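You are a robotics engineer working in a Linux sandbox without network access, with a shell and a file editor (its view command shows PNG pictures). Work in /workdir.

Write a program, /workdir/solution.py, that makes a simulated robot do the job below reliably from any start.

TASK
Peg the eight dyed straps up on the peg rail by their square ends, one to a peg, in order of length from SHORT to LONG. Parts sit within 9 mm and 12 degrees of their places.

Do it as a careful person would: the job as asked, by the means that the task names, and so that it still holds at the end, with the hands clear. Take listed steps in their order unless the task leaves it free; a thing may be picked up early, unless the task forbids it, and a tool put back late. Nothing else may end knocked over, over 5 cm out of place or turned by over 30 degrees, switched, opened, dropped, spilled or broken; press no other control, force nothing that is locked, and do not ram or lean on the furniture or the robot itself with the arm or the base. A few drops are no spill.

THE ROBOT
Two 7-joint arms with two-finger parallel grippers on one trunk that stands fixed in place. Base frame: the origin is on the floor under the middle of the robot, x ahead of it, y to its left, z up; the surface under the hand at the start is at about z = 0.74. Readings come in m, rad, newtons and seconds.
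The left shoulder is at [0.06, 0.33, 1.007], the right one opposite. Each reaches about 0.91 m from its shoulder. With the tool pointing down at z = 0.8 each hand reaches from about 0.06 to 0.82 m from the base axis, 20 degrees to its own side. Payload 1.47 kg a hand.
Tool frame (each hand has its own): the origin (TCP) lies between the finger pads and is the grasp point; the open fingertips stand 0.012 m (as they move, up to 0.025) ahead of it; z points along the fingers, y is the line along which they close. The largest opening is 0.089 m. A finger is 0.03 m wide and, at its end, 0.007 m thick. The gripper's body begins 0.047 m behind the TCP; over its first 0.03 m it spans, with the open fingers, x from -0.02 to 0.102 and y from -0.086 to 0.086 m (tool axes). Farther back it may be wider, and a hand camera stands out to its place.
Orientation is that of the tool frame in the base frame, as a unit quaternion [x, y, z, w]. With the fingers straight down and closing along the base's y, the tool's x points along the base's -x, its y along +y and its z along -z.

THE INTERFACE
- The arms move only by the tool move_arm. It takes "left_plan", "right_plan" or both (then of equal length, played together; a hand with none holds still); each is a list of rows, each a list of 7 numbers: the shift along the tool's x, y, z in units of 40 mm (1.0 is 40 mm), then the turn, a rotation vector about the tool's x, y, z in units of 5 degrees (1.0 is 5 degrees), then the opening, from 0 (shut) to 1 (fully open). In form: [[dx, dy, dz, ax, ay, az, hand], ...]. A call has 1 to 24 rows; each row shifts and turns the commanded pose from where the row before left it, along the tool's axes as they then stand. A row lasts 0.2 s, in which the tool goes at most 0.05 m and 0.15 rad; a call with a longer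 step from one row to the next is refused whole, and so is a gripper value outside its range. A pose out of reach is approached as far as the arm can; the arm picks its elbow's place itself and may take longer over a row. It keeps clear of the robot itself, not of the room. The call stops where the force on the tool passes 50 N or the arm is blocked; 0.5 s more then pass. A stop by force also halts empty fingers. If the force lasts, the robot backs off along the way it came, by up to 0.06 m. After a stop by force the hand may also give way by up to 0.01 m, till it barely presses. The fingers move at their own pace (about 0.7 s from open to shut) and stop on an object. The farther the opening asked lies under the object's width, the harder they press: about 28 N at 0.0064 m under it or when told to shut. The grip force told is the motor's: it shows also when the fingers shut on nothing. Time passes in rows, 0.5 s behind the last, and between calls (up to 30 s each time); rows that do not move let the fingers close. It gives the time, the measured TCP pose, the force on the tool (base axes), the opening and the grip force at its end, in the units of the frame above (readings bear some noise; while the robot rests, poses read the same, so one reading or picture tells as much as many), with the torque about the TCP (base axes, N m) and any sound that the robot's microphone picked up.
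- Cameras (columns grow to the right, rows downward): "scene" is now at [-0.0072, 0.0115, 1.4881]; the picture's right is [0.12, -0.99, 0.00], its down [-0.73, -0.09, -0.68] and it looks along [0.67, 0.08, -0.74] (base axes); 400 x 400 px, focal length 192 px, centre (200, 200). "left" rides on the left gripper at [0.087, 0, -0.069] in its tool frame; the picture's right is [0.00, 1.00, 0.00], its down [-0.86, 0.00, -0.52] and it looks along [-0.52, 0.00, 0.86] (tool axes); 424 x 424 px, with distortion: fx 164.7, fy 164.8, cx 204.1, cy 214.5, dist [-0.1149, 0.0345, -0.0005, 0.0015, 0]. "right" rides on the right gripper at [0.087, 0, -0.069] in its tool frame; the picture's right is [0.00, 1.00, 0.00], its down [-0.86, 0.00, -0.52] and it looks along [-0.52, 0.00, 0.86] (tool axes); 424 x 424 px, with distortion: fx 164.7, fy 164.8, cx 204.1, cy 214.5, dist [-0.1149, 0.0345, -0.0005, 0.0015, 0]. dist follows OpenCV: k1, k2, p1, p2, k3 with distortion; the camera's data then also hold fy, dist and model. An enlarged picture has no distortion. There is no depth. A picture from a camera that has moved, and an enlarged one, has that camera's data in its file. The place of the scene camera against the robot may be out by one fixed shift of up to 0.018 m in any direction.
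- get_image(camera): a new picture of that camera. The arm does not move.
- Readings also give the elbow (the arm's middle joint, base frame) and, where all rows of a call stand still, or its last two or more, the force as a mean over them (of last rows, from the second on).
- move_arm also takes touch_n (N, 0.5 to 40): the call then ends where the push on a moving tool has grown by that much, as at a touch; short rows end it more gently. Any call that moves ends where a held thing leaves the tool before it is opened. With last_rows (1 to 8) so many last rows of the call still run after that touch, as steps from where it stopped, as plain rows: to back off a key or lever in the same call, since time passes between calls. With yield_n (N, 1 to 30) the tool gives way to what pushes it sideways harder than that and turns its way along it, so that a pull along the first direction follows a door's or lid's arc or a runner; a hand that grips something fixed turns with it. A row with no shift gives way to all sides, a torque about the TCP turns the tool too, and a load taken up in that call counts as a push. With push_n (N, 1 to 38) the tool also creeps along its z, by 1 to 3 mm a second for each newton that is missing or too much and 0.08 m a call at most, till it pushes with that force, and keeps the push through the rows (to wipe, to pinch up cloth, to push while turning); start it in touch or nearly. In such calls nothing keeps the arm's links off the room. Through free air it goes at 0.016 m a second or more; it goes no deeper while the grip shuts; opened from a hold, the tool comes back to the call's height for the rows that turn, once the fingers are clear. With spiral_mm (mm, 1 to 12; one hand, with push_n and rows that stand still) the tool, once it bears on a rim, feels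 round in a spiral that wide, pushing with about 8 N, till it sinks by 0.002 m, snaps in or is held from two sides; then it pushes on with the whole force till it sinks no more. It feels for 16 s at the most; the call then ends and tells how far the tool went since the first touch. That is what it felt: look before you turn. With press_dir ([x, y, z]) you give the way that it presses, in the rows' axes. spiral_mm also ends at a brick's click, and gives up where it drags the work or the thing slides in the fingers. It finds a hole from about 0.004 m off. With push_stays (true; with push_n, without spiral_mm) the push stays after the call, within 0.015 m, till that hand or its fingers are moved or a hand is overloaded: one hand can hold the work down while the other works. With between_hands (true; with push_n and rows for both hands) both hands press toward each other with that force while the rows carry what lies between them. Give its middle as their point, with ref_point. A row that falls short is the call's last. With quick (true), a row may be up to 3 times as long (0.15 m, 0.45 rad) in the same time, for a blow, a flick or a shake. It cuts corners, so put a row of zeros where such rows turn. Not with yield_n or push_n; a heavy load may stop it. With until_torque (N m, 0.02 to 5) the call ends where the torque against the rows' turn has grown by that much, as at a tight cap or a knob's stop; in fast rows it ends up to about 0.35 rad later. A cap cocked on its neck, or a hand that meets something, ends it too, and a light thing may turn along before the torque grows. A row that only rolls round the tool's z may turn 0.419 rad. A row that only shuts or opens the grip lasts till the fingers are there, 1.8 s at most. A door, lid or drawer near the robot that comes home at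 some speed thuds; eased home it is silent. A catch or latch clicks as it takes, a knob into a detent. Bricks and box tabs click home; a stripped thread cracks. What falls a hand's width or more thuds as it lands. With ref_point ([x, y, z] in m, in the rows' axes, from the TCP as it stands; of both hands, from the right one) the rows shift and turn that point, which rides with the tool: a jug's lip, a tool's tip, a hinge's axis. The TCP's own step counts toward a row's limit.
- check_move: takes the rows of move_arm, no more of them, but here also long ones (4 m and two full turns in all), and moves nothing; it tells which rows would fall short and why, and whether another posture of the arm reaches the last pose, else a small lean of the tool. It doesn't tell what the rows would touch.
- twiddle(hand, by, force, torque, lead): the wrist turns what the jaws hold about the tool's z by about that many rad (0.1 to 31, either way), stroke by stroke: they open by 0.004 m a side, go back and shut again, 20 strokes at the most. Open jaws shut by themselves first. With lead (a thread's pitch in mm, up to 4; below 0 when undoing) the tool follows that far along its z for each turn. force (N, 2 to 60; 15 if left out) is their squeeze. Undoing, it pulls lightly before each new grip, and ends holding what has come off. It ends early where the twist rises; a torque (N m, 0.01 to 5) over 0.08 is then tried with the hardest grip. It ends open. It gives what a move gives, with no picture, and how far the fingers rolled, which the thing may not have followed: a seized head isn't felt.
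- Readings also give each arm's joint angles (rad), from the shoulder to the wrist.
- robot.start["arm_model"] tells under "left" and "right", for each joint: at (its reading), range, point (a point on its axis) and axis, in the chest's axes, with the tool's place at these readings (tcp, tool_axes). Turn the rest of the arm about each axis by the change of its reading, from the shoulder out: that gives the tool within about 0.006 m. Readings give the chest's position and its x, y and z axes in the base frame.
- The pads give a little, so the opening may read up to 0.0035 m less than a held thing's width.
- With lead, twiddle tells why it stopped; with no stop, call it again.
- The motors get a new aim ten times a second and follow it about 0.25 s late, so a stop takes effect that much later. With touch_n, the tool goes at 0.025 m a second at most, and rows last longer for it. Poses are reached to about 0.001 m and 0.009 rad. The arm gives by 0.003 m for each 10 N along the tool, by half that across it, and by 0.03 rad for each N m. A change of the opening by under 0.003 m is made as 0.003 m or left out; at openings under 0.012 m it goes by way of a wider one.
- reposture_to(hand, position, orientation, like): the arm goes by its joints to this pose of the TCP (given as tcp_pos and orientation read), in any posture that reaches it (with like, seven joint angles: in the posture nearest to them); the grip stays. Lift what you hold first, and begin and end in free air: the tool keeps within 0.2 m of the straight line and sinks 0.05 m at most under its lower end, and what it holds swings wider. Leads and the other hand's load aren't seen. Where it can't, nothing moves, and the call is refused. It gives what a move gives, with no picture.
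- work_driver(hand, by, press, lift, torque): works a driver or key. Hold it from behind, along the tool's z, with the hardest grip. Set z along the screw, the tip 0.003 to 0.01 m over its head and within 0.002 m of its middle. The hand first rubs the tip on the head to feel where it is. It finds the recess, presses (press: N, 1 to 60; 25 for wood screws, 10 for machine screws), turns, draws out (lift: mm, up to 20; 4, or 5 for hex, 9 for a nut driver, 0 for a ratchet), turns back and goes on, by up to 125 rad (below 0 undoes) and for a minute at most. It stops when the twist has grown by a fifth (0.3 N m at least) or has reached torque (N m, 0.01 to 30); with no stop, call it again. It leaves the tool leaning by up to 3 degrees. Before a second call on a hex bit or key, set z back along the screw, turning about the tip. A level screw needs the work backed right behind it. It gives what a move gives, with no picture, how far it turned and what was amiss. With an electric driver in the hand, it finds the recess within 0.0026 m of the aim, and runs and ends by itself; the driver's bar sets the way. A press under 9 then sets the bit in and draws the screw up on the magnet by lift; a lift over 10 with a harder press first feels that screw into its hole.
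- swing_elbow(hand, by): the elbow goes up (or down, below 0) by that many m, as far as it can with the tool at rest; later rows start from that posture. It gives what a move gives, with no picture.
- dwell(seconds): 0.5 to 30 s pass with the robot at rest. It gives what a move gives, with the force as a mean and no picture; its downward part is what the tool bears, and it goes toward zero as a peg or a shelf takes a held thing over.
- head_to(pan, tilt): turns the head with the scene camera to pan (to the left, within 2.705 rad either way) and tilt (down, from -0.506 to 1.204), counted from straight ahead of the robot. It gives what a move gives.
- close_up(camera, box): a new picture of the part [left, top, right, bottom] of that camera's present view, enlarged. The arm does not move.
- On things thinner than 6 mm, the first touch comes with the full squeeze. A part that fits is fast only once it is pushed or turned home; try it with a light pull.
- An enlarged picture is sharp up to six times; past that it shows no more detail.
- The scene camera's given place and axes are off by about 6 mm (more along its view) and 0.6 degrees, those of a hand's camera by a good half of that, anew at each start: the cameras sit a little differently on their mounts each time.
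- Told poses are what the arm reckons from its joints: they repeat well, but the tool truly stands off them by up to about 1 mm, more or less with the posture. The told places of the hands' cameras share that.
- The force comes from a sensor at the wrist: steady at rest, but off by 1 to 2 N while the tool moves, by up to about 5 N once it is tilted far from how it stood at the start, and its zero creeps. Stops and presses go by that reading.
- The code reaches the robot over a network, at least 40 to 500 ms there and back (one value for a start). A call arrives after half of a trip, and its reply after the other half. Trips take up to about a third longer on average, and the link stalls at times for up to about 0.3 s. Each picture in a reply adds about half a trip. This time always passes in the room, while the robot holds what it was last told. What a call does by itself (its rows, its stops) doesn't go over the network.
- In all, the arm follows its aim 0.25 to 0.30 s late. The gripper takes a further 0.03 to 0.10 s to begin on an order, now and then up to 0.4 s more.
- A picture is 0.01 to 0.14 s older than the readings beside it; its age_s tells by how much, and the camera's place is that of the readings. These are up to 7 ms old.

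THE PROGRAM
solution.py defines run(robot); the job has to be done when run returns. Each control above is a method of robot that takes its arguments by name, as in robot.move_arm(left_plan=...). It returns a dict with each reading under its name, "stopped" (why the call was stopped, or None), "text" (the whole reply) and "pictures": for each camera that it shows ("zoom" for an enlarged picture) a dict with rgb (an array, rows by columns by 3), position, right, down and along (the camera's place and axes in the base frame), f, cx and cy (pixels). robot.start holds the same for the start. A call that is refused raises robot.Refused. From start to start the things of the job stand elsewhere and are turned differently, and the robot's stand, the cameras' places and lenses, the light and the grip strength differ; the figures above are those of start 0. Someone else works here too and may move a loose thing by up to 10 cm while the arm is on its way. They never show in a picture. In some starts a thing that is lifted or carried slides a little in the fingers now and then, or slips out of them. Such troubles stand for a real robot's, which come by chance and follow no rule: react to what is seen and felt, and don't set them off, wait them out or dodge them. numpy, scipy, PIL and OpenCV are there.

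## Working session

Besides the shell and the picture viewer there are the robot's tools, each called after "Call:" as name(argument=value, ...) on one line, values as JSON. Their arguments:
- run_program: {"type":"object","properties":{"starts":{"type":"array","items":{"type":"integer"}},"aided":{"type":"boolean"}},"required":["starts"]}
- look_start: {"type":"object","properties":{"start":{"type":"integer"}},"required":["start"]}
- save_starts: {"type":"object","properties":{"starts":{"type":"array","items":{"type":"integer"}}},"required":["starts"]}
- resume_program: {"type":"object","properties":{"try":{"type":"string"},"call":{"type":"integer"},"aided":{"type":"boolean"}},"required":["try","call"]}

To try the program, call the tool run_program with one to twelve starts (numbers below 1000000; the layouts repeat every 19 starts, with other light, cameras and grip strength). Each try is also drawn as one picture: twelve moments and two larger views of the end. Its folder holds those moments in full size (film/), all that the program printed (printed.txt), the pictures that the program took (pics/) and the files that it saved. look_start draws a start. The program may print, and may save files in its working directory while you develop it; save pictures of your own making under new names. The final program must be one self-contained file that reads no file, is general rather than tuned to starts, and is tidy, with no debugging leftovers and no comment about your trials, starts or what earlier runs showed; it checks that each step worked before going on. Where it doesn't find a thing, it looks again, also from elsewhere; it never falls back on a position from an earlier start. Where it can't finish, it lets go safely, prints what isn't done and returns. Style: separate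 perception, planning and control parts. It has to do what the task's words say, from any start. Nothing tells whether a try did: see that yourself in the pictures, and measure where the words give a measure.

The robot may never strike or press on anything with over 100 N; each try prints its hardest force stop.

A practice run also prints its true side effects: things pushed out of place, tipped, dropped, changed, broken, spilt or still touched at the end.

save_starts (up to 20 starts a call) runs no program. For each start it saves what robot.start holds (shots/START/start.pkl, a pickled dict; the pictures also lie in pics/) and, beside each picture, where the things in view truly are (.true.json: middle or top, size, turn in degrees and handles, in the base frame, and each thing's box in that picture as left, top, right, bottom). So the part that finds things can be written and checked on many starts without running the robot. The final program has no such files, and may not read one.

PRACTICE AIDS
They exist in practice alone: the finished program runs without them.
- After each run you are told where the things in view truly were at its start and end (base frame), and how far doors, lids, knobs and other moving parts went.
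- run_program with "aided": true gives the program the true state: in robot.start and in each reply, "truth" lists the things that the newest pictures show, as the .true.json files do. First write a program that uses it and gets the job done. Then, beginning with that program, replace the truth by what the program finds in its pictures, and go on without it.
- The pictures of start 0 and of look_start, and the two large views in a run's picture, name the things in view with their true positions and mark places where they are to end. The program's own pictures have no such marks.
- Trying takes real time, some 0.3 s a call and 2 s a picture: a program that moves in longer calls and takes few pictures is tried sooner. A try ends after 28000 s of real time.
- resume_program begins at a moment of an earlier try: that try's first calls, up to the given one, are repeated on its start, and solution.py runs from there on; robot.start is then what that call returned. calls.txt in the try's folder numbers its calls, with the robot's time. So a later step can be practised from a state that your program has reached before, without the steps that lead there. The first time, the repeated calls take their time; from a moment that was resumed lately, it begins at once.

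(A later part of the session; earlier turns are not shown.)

View /tmp/m.png

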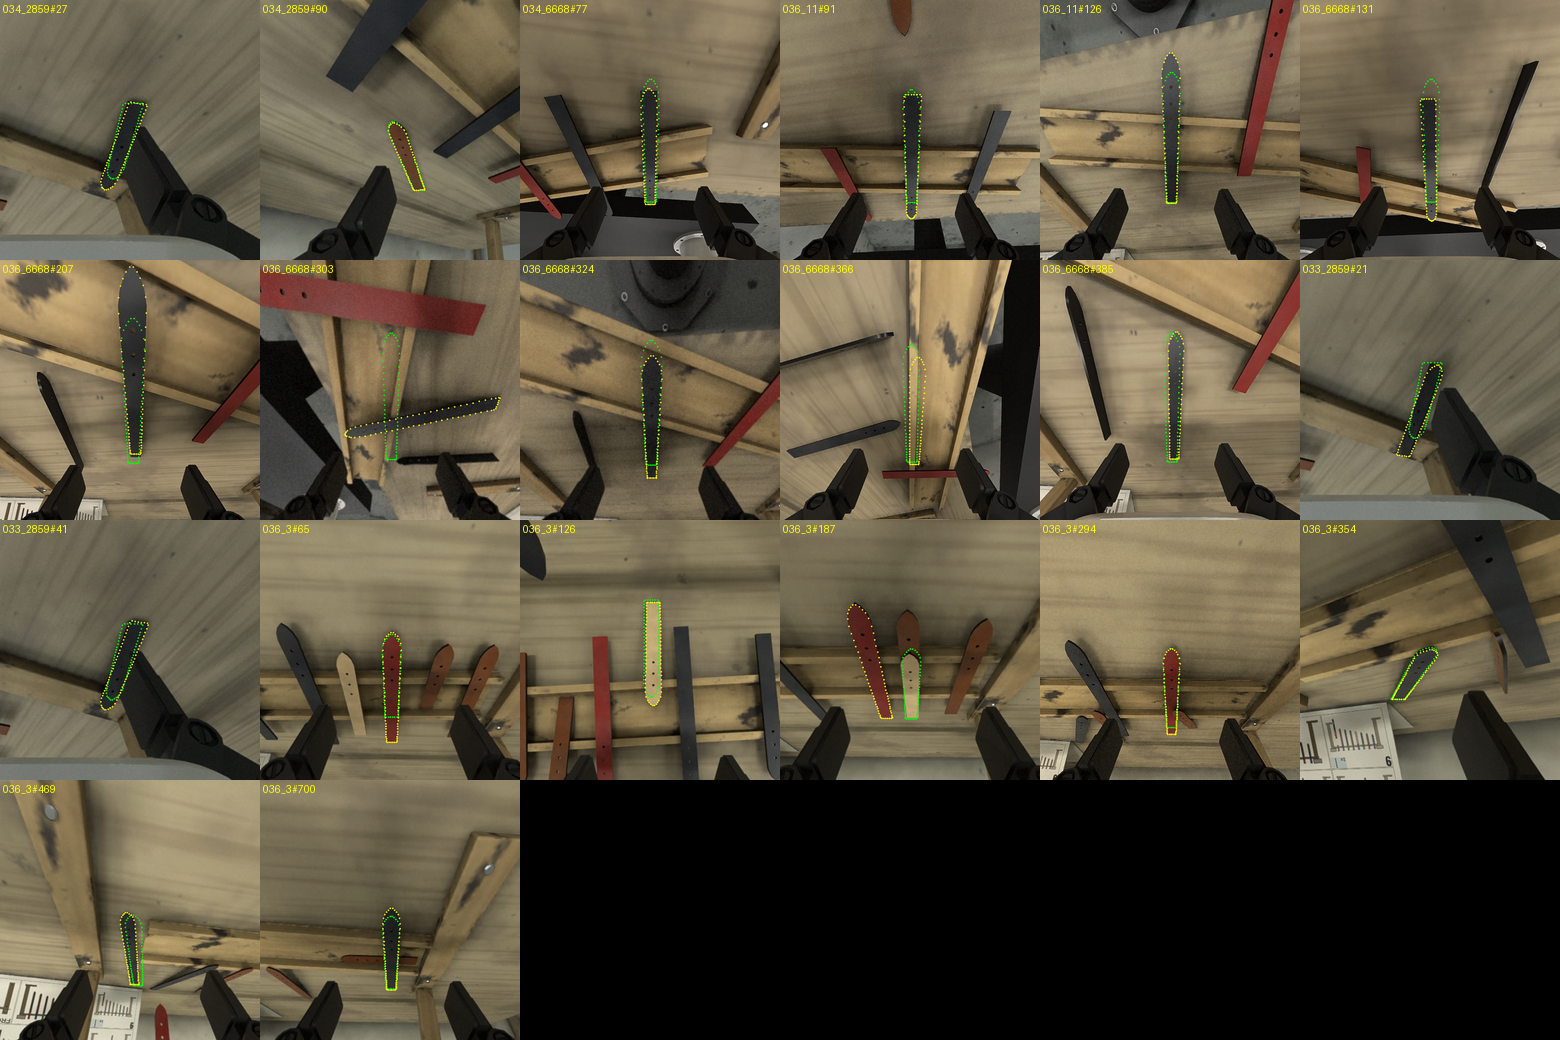

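```bash
cd /workdir; ls dev dev/bak dev/src; wc -l dev/src/*; cat dev/build.sh; cat dev/src/a_head.py dev/src/b_see.py
```

```text
dev:
aid1.py
an.sh
bak
base.py
build.sh
data.py
e1.py
e2.py
e3.py
e4.py
ed.py
fault1.py
kin.py
lib0.py
log1.py
m2.py
mont.py
p1.py
p10.py
p11.py
p12.py
p13.py
p14.py
p15.py
p16.py
p17.py
p18.py
p19.py
p2.py
p20.py
p21.py
p22.py
p3.py
p4.py
p5.py
p6.py
p7.py
p8.py
p9.py
resume.py
rp.py
showlog.py
sl2.py
slip.py
src
sumtr.py
t1.py
t10.py
t11.py
t2.py
t3.py
t4.py
t5.py
t6.py
t7.py
t8.py
t9.py
truth.py
tv.py
vis.py
x1.py

dev/bak:
v1
v2

dev/src:
a_head.py
b_see.py
c_plan.py
d_ctl.py
e_job.py
  126 dev/src/a_head.py
  368 dev/src/b_see.py
  416 dev/src/c_plan.py
  124 dev/src/d_ctl.py
  431 dev/src/e_job.py
 1465 total
#!/bin/bash
cd /workdir
case $1 in
final) cat dev/src/[a-e]_*.py > solution.py;;
log) cat dev/src/[a-e]_*.py dev/log1.py > solution.py;;
fault) cat dev/src/[a-e]_*.py dev/log1.py dev/fault1.py > solution.py; echo "FAULTS=$2" >> solution.py;;
esac
python3 -c "import ast;ast.parse(open('solution.py').read())"
"""Peg eight straps up on a rail by their square ends, in order of length from SHORT to LONG.

One hand takes a strap by its edges and holds it upright under its peg. The other presses the peg
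open; the strap is raised into it, and let go once a light pull shows that the peg holds it.
Lengths are in metres, angles in radians and forces in newtons.
"""
from dataclasses import dataclass, replace
from functools import lru_cache
from itertools import islice, product

import cv2
import numpy as np
from scipy import ndimage
from scipy.optimize import least_squares, linear_sum_assignment
from scipy.spatial.transform import Rotation

HANDS = ("left", "right")
OTHER = {"left": "right", "right": "left"}
SIDE = {"left": 1, "right": -1}
UP = np.array([0.0, 0.0, 1.0])

TABLE = 0.74
COUNT = 8
STRAP_WIDTH, STRAP_THICKNESS = 0.019, 0.003
TAPER = [(0.0158, 0.0095), (0.0089, 0.0076), (0.0034, 0.0043), (0, 0)]  # (from point, half width)
REST_HEIGHT = 0.018             # of the ribs that the straps lie on
REST_DEPTH = 0.09               # over these ribs
PEG_PITCH, PEG_WIDTH = 0.06, 0.013
PEG_TIP = (-0.0048, -0.035)     # lower front edge of a peg: (ahead of, above) its hinge
PEG_TAIL = (-0.0115, 0.032)     # upper front edge
SEAT = (-0.001, -0.0135)        # square end of a strap that is pegged up
SIGN_OFFSET = 0.26              # from the middle of the rail to the middle of a sign
SAME_LENGTH = 0.007             # measures that differ by less are of one strap

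FULL_OPENING, OPENING = 0.089, 0.036
FINGER_AHEAD, FINGER_WIDTH, FINGER_THICKNESS = 0.024, 0.03, 0.007
PAD_CORNER, TIP_CORNER = (-0.015, 0.021), (0.014, 0.024)    # (x, z) of the fingers' outline


class Setback(Exception):
    """A step did not work out."""


# ======================================================================================= geometry

class Pose:
    """A frame: its origin p and its axes (the columns of R). pose @ x maps points or poses."""

    def __init__(self, p=(0, 0, 0), R=np.eye(3)):
        self.p, self.R = np.array(p, float), np.array(R, float)

    def __matmul__(self, other):
        if isinstance(other, Pose):
            return Pose(self @ other.p, self.R @ other.R)
        return np.asarray(other) @ self.R.T + self.p

    def inverse(self):
        return Pose(-self.R.T @ self.p, self.R.T)

    def moved(self, shift):
        return Pose(self.p + shift, self.R)

    def turn_to(self, other):
        """The rotation vector, in own axes, that leads to the other's orientation."""
        return Rotation.from_matrix(self.R.T @ other.R).as_rotvec()

    def toward(self, other, share):
        return (self @ turned(*self.turn_to(other) * share)).moved((other.p - self.p) * share)


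def turned(x=0.0, y=0.0, z=0.0):
    return Pose(R=Rotation.from_rotvec([x, y, z]).as_matrix())


def norm(v):
    return np.linalg.norm(v, axis=-1)


def unit(v):
    return v / (norm(v)[..., None] + 1e-12)


@dataclass
class Strap:
    """Its frame lies in the middle of the square end: x runs to the point, z into the face."""
    pose: Pose
    length: float

    def at(self, share):
        return self.pose @ np.multiply.outer(share, [self.length, 0, 0])

    def station(self, point):
        """How far along the strap a point lies."""
        return (self.pose.inverse() @ point)[0]

    def slid(self, along):
        return replace(self, pose=self.pose @ Pose([along, 0, 0]))

    def is_near(self, other):
        return norm(self.at([0, 1]) - other.at([0, 1])).max() < 0.012

    def covers(self, points):
        local = self.pose.inverse() @ points - (self.length / 2, 0, 0)
        return (abs(local[:, :2]) < (self.length / 2 + 0.01, STRAP_WIDTH / 2)).all()


@dataclass
class Rail:
    """Its frame lies amid the pegs' hinges: x away from the robot, y to the left, z up."""
    pose: Pose

    def peg(self, index, point=(0, 0)):
        """A point (ahead of, above) the hinge of a peg; pegs count from the left."""
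        return self.pose @ [point[0], ((COUNT - 1) / 2 - index) * PEG_PITCH, point[1]]

    def shift(self, ahead=0.0, left=0.0, up=0.0):
        return self.pose.R @ [ahead, left, up]

    def seat(self, index):
        """The pose of a strap that hangs in this peg."""
        return Pose(self.peg(index, SEAT), self.pose.R @ turned(y=np.pi / 2).R)

    def depth(self, points):
        """How far points lie behind the plane that the straps hang in."""
        return (points - self.pose.p) @ self.pose.R[:, 0]


# ===================================================================================== perception

CLEAR, FAINT = 0.38, 0.25    # support needed to find a strap, and to confirm an expected one

# How far a fit may shift a strap, turn it (both in its own axes) and change its length.
LEVEL = np.array([0.01, 0.01, 0, 0, 0, 0.1, 0.02])
LOOSE = np.array([0.01, 0.01, 0.01, 0, 0.1, 0.1, 0.02])
GRIPPED = np.array([0.01, 0.001, 0.0005, 0, 0.15, 0.01, 0])
PEGGED = np.array([0.01, 0.01, 0, 0, 0, 0.1, 0])


class View:
    """A picture with its camera. The camera's frame: x to the right, y down, z along the view."""

    def __init__(self, picture, correction=Pose()):
        axes = np.column_stack([picture["right"], picture["down"], picture["along"]])
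        self.pose = Pose(picture["position"], Rotation.from_matrix(axes).as_matrix()) @ correction
        self.focal = np.array([picture["f"], picture.get("fy", picture["f"])])
        self.centre = np.array([picture["cx"], picture["cy"]]) - 0.5
        self.radial = picture.get("dist", (0, 0))[:2]
        self.rgb = np.asarray(picture["rgb"], np.float32)

    def pixels(self, points):
        local = self.pose.inverse() @ points
        flat = local[..., :2] / np.maximum(local[..., 2:], 1e-3)
        square = np.minimum((flat ** 2).sum(-1, keepdims=True), 3)
        bend = 1 + self.radial[0] * square + self.radial[1] * square ** 2
        return flat * bend * self.focal + self.centre

    def rays(self, pixels):
        """The directions of these pixels of an undistorted view."""
        flat = (pixels - self.centre) / self.focal
        return np.insert(flat, 2, 1, axis=-1) @ self.pose.R.T

    def on_level(self, pixels, height):
        rays = self.rays(pixels)
        return self.pose.p + rays * (height - self.pose.p[2]) / np.minimum(rays[..., 2:], -1e-3)

    def pixel_size(self, points):
        return abs((points - self.pose.p) @ self.pose.R[:, 2:]) / self.focal[0]

    def shows(self, points):
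        pixels = self.pixels(points)
        return ((pixels > 1) & (pixels < len(self.rgb) - 2)).all(-1)

    def sample(self, grid):
        """What is seen at a two-dimensional array of points."""
        return cv2.remap(self.rgb, self.pixels(grid).astype(np.float32), None, cv2.INTER_LINEAR,
                         borderMode=cv2.BORDER_REPLICATE)

    def colours(self, grid):
        """The same with the hues stressed, so that shadows count for less."""
        rgb = self.sample(grid)
        return rgb + 2 * (rgb - rgb.mean(2, keepdims=True))


def patches(mask, least):
    """Boxes (left, top, right, bottom) round the patches of a mask that have so many pixels."""
    stats = cv2.connectedComponentsWithStats(mask.astype(np.uint8))[2][1:]
    stats = stats[stats[:, 4] >= least]
    return np.c_[stats[:, :2], stats[:, :2] + stats[:, 2:4]] - 0.5


def mount_correction(view, tool, opening):
    """How a hand's camera truly sits on its mount, from the dark fingers before a light ground."""
    brightness = cv2.blur(view.rgb, (3, 3)).max(2)
    boxes = patches(brightness < 0.55 * np.percentile(brightness, 75), brightness.size / 25)
    if len(boxes) != 2:
        return None
    left, right = boxes[boxes[:, 0].argsort()]
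    marks = tool @ [(PAD_CORNER[0], -opening / 2, PAD_CORNER[1]),
                    (PAD_CORNER[0], opening / 2, PAD_CORNER[1]), (TIP_CORNER[0], 0, TIP_CORNER[1])]

    def misfit(shift):
        pixels = view.pixels(marks - view.pose.R @ shift)
        return pixels[(0, 1, 2), (0, 0, 1)] - (left[2], right[0], (left[1] + right[1]) / 2)

    shift = least_squares(misfit, np.zeros(3)).x
    return Pose(shift) if norm(shift) < 0.02 else None


def peg_spots(view):
    """The middles of the strongly coloured patches in a view; wood's hues do not count."""
    rgb = cv2.GaussianBlur(view.rgb, (0, 0), 0.7)
    brightness = rgb.min(2)
    red, green, blue = (rgb / np.median(rgb[brightness >= np.percentile(brightness, 80)], 0)).T
    excess = np.max([blue - np.maximum(red, green), green - red, 0.8 * (red - 2 * green + blue)], 0)
    boxes = patches((excess > 0.08 + 0.1 * (red + green + blue)).T, 12)
    return (boxes[:, :2] + boxes[:, 2:]) / 2


def find_rail(view):
    """The rail, roughly: a level row of evenly spaced coloured spots, seen from above."""
    rays = view.rays(peg_spots(view))
    rays = rays[rays[:, 2] < -0.1]
    rays /= -rays[:, 2:]
    best, least = None, 0.15 * PEG_PITCH
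    for first, last in product(rays, rays):
        across = first - last
        if across[1] <= abs(across[0]):
            continue
        drop = (COUNT - 1) * PEG_PITCH / norm(across)
        error = drop * norm(np.linspace(first, last, COUNT)[:, None] - rays).min(1).max()
        middle = view.pose.p + drop * (first + last) / 2
        if error < least and middle[2] > TABLE + 0.15:
            best, least = Rail(turned(z=np.arctan2(-across[0], across[1])).moved(middle)), error
    return best


def fit_rail(views, rail):
    """The rail that fits the pegs in these views best, or None if they do not bear it out."""
    corners = np.array([[rail.pose.inverse() @ rail.peg(index, (face * ahead, above))
                         + (0, side * PEG_WIDTH / 2, 0)
                         for ahead, above in (PEG_TIP, PEG_TAIL)
                         for face in (1, -1) for side in (1, -1)] for index in range(COUNT)])

    def middle(view, index, change):
        pixels = view.pixels(rail.pose @ turned(z=change[3]).moved(change[:3]) @ corners[index])
        return (pixels.min(0) + pixels.max(0)) / 2

    def misfit(change):
        offsets = [spots - middle(view, index, change) for view, spots, index in pegs]
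        return np.concatenate([offset[norm(offset).argmin()] for offset in offsets])

    sightings = [(view, peg_spots(view)) for view in views]
    for _ in range(2):
        pegs = [(view, spots, index) for view, spots in sightings for index in range(COUNT)
                if len(spots) and view.shows(rail.pose @ corners[index]).all()]
        if len(pegs) < 4:
            return None
        fit = least_squares(misfit, np.zeros(4), loss="soft_l1", x_scale=0.01)
        rail = Rail(rail.pose @ turned(z=fit.x[3]).moved(fit.x[:3]))
    return rail if np.median(abs(fit.fun)) < 3 else None


def read_sign(view, rail, side):
    """How much better the sign at one end of the rail reads as SHORT than as LONG."""
    up, left = np.mgrid[0.035:0:-0.0005, 0.04:-0.04:-0.0005]
    grid = np.dstack([np.full_like(up, 0.006), left + side * SIGN_OFFSET, up])
    darkness = -view.sample(rail.pose @ grid).mean(2)

    def match(word):
        ink = cv2.putText(np.zeros((80, 300), np.uint8), word, (10, 60), cv2.FONT_HERSHEY_SIMPLEX,
                          2, 255, 9)
        x, y, width, height = cv2.boundingRect(ink)
        ink = cv2.resize(ink[y:y + height, x:x + width], (106, 24), interpolation=cv2.INTER_AREA)
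        return cv2.matchTemplate(darkness, ink.astype(np.float32), cv2.TM_CCOEFF_NORMED).max()

    return match("SHORT") - match("LONG")


class Overhead(View):
    """Views from one place, joined into one that looks straight down: a pixel to a millimetre."""

    def __init__(self, views, middle, span):
        eye, size = views[0].pose.p, int(1000 * span)
        offset = 1000 * (middle - eye)
        super().__init__({"position": eye, "right": (0, -1, 0), "down": (-1, 0, 0), "along": -UP,
                          "f": -offset[2], "cx": size / 2 + offset[1], "cy": size / 2 + offset[0],
                          "rgb": np.zeros((size, size, 3))})
        self.views = views
        grid = self.on_level(np.indices((size, size)).T, middle[2])
        for view in views:
            self.rgb = np.where(view.shows(grid)[..., None], view.sample(grid), self.rgb)

    def shows(self, points):
        return np.any([view.shows(points) for view in self.views], 0)


@lru_cache
def outline(length):
    """Points round a strap's face, in its frame: on the edge, their outward directions, points of
    the face close by, and which part of the strap they belong to."""
    corners = np.array([(0, 0, 0), (0, STRAP_WIDTH / 2, 0), (0.008, STRAP_WIDTH / 2, 0)]
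                       + [(length - back, half, 0) for back, half in TAPER])
    counts, parts = (3, 2, 24, 1, 2, 2), ("end", "corners", "sides", "sides", "point", "point")
    edge = np.repeat(np.arange(len(counts)), counts)
    share = np.concatenate([(np.arange(count) + 0.5) / count for count in counts])
    along = np.diff(corners, axis=0)[edge]
    half = corners[edge] + along * share[:, None] - UP * STRAP_THICKNESS / 2
    points, outward = (np.r_[some, some * (1, -1, 1)] for some in (half, unit(np.cross(UP, along))))
    face = np.clip(points, (0.012, -0.004, -1), (length - 0.018, 0.004, 1))
    return points, outward, face, np.tile(np.repeat(parts, counts), 2)


def in_sight(view, strap, hidden):
    """Which points of a strap's outline a view shows, if this stretch of the strap is hidden."""
    points = outline(strap.length)[0]
    return view.shows(strap.pose @ points) & (np.digitize(points[:, 0], hidden) != 1)


def support(view, strap, hidden=(0, 0)):
    """How clearly the view shows the least clear part of this strap's outline: 1 at best."""
    shown = in_sight(view, strap, hidden)
    if shown.sum() < 16:
        return 0.0
    points, outward, face, part = (values[shown] for values in outline(strap.length))
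    margin = outward * (0.0008 + 1.2 * view.pixel_size(strap.pose @ points))
    face, inner, outer = view.colours(strap.pose @ [face, points - margin, points + margin])
    inner, outer = norm(inner - face), norm(outer - face)
    clearness = (outer - inner) / (outer + inner + 8)
    return min(clearness[part == kind].mean() for kind in set(part))


def find_edges(view, strap, reach):
    """Where the face's colour ends within reach of the outline (with no reach: the sharpest edges
    right at it). Gives their pixels and normals; these are zero where there is no edge."""
    points, outward, face, _ = outline(strap.length)
    points, outward = strap.pose @ points, outward @ strap.pose.R.T
    pixel = view.pixel_size(points)
    offsets = np.linspace(-1, 1, 61) * np.maximum(reach, 1.5 * pixel)
    inner, outer = (view.colours(points[:, None] + outward[:, None] * (offsets + s)[..., None])
                    for s in (-pixel, pixel))
    strength = step = norm(outer - inner)
    if reach:
        colours = view.colours(strap.pose @ face[:, None])
        colours = [np.median(colours[abs(face[:, 0] - x) < 3 * reach], 0) for x in face[:, 0]]
        strength = 1 / (norm(inner - colours) + 30) - 1 / (norm(outer - colours) + 30)
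    best = ndimage.gaussian_filter1d(strength, 3, mode="constant").argmax(1)
    best = np.arange(len(best)), best
    edges = points + outward * offsets[best][:, None]
    pixels = view.pixels(edges)
    tangents = unit(view.pixels(edges + 1e-4 * np.cross(strap.pose.R[:, 2], outward)) - pixels)
    return pixels, tangents[:, ::-1] * (1, -1) * (step[best] > 7)[:, None]


def fit_strap(view, strap, spread, reach=0.008, hidden=(0, 0)):
    """Fit a strap's outline, but for a hidden stretch, to the edges within reach."""
    def varied(x):
        change = x * spread
        length = strap.length + change[6]
        middle = turned(*change[3:6]).moved(change[:3] + (strap.length / 2, 0, 0))
        return Strap(strap.pose @ middle @ Pose([-length / 2, 0, 0]), length)

    def misfit(x):
        trial = varied(x)
        errors = ((view.pixels(trial.pose @ outline(trial.length)[0]) - edges) * normals).sum(1)
        return np.r_[leeway * np.arcsinh(errors[shown] / leeway), 0.5 * x]

    x = np.zeros(len(spread))
    for within in (reach, reach / 2, reach / 4, 0):
        shown, leeway = in_sight(view, varied(x), hidden), 0.3 + 100 * within
        edges, normals = find_edges(view, varied(x), within)
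        x = least_squares(misfit, x, max_nfev=20).x
    return varied(x)


def best_run(gains):
    """The first and last index of the run with the greatest sum, and that sum."""
    sums = np.r_[0, np.cumsum(gains)]
    last = (sums - np.minimum.accumulate(sums)).argmax()
    first = sums[:last + 1].argmin()
    return first, last - 1, sums[last] - sums[first]


def find_bands(view, height):
    """Plain, level bands of a strap's width along straight edges: their ends, best first."""
    detector = cv2.createLineSegmentDetector()
    lines = [detector.detect(view.rgb[..., k].astype(np.uint8))[0] for k in (0, 2)]
    lines = np.reshape([line for some in lines if some is not None for line in some], (-1, 2, 2))
    stations = np.arange(-0.24, 0.24, 0.002)
    lanes = np.array([-0.7, -0.33, -0.16, 0.16, 0.33, 0.7]) * STRAP_WIDTH
    bands = []
    for (a, b), side in product(view.on_level(lines, height), (1, -1)):
        if not 0.025 < norm(b - a) < 0.3:
            continue
        along = unit(b - a)
        across = np.cross(UP, along)
        spine = (a + b + side * STRAP_WIDTH * across) / 2 + np.outer(stations, along)
        strip = view.colours(spine[:, None] + np.outer(lanes, across))
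        face = strip[:, 1:-1].mean(1)
        colour = np.median(face[abs(stations) < norm(b - a) / 2], 0)
        alike = (norm(face - colour) < 20 + 0.22 * norm(colour)) & view.shows(spine)
        edged = (norm(strip[:, (0, -1)] - face[:, None]).min(1)
                 > 8 + 2 * norm(strip[:, 1:-1] - face[:, None]).max(1))
        first, last, score = best_run(np.where(alike, np.where(edged, 1, -0.4), -0.7))
        if score > 25:
            bands.append((score, spine[first], spine[last]))
    return [band[1:] for band in sorted(bands, key=lambda band: -band[0])]


def lying_between(square, point):
    """The level strap whose upper face runs between these points."""
    along = unit(point - square)
    axes = np.column_stack([along, np.cross(along, UP), -UP])
    return Strap(Pose(square - UP * STRAP_THICKNESS / 2, axes), norm(point - square))


def levelled(view, strap, height):
    """The strap that looks the same in this view, but lies level at this height over the table."""
    face = view.pixels(strap.at([0, 1]) + UP * STRAP_THICKNESS / 2)
    return lying_between(*view.on_level(face, TABLE + height + STRAP_THICKNESS))


def find_straps(view, height, spread, least=CLEAR):
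    """The straps that lie in a view at about this height, the clearest first."""
    straps, tried = [], []
    for a, b in find_bands(view, height):
        middle = (a + b) / 2
        if (any(strap.covers(np.array([a + middle, b + middle]) / 2) for strap in straps)
                or sum(norm(middle - other) < 0.004 for other in tried) > 1):
            continue
        tried.append(middle)
        fits = [fit_strap(view, lying_between(square, end + tip * unit(end - square)), spread)
                for square, end in ((a, b), (b, a)) for tip in (0, 0.008)]
        strap = max(fits, key=lambda fit: support(view, fit))
        whole = 0.08 < strap.length < 0.27 and view.shows(strap.at([-0.05, 1.05])).all()
        if whole and support(view, strap) > least:
            straps.append(strap)
    return sorted(straps, key=lambda strap: -support(view, strap))


def find_lying(view, expected):
    """How a strap lies, seen from close by: level on its rest or the table, or else aslant."""
    def is_it(strap):
        return (support(view, strap) > FAINT and view.shows(strap.at([-0.02, 1.02])).all()
                and abs(strap.length - expected.length) < SAME_LENGTH)

    strap = fit_strap(view, fit_strap(view, expected, LEVEL, 0.01), LOOSE, 0.004)
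    if not is_it(strap):
        strap = next(filter(is_it, find_straps(view, TABLE + REST_HEIGHT / 2, LOOSE, FAINT)), None)
    if strap is None:
        return None
    for height in (REST_HEIGHT, 0):
        ends = strap.at([0, 1])[:, 2] - STRAP_THICKNESS / 2 - TABLE
        if abs(np.maximum(ends, 0) - height).max() < 0.005:
            strap = fit_strap(view, levelled(view, strap, height), LEVEL, 0.004)
    return strap if is_it(strap) else None


def find_end(view, strap, station):
    """How far a strap that is held at this station has slid toward its point, going by the first
    sharp edge across it from the fingers on."""
    slides = np.arange(station + FINGER_WIDTH / 2, -0.005, -0.001)
    grid = [[(x, y, -STRAP_THICKNESS / 2) for x in slides] for y in (-0.005, -0.004, 0.004, 0.005)]
    colours = view.colours(strap.pose @ grid).mean(0)
    sharp = norm(colours[2:] - colours[:-2]) > 14 + 0.12 * norm(colours[:-2])
    return slides[1:-1][sharp].max(initial=0)


def find_held(view, tool, expected):
    """How a strap sits in the fingers, going by its point or, if that has slid out of view, by its
    square end; None if it is not made out. Changes too small to be told are not believed."""
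    def hidden(strap):
        return -1, strap.station(tool.p) + 0.6 * FINGER_WIDTH

    def clearness(strap):
        return min(support(view, strap, hidden(strap)), CLEAR)

    by_end = expected.slid(find_end(view, expected, expected.station(tool.p)))
    fits = [expected.slid(slide) for slide in (0, 0.015, -0.015)] + [by_end]
    for _ in range(2):
        fits = [fit_strap(view, fit, GRIPPED, 0.012, hidden(fit)) for fit in fits]
    fits = [fit for fit in fits + [expected] if view.shows(fit.at(0.97)) and clearness(fit) > FAINT]
    strap = max(fits, key=clearness, default=by_end)
    if clearness(strap) < FAINT:
        return None
    slide, _, tilt = expected.pose.inverse() @ strap.pose.p
    return strap if abs(tilt) > 0.008 else expected.slid(slide * (abs(slide) > 0.003))


def hangs(view, expected):
    """Whether a view shows this strap hanging in its peg."""
    hidden = (-1, 0.035)
    spread = PEGGED * np.r_[view.shows(expected.at(1.06)), np.ones(6)]
    strap = fit_strap(view, expected, spread, 0.01, hidden)
    return support(view, strap, hidden) > CLEAR and norm(strap.at(0.5) - expected.at(0.5)) < 0.012
```

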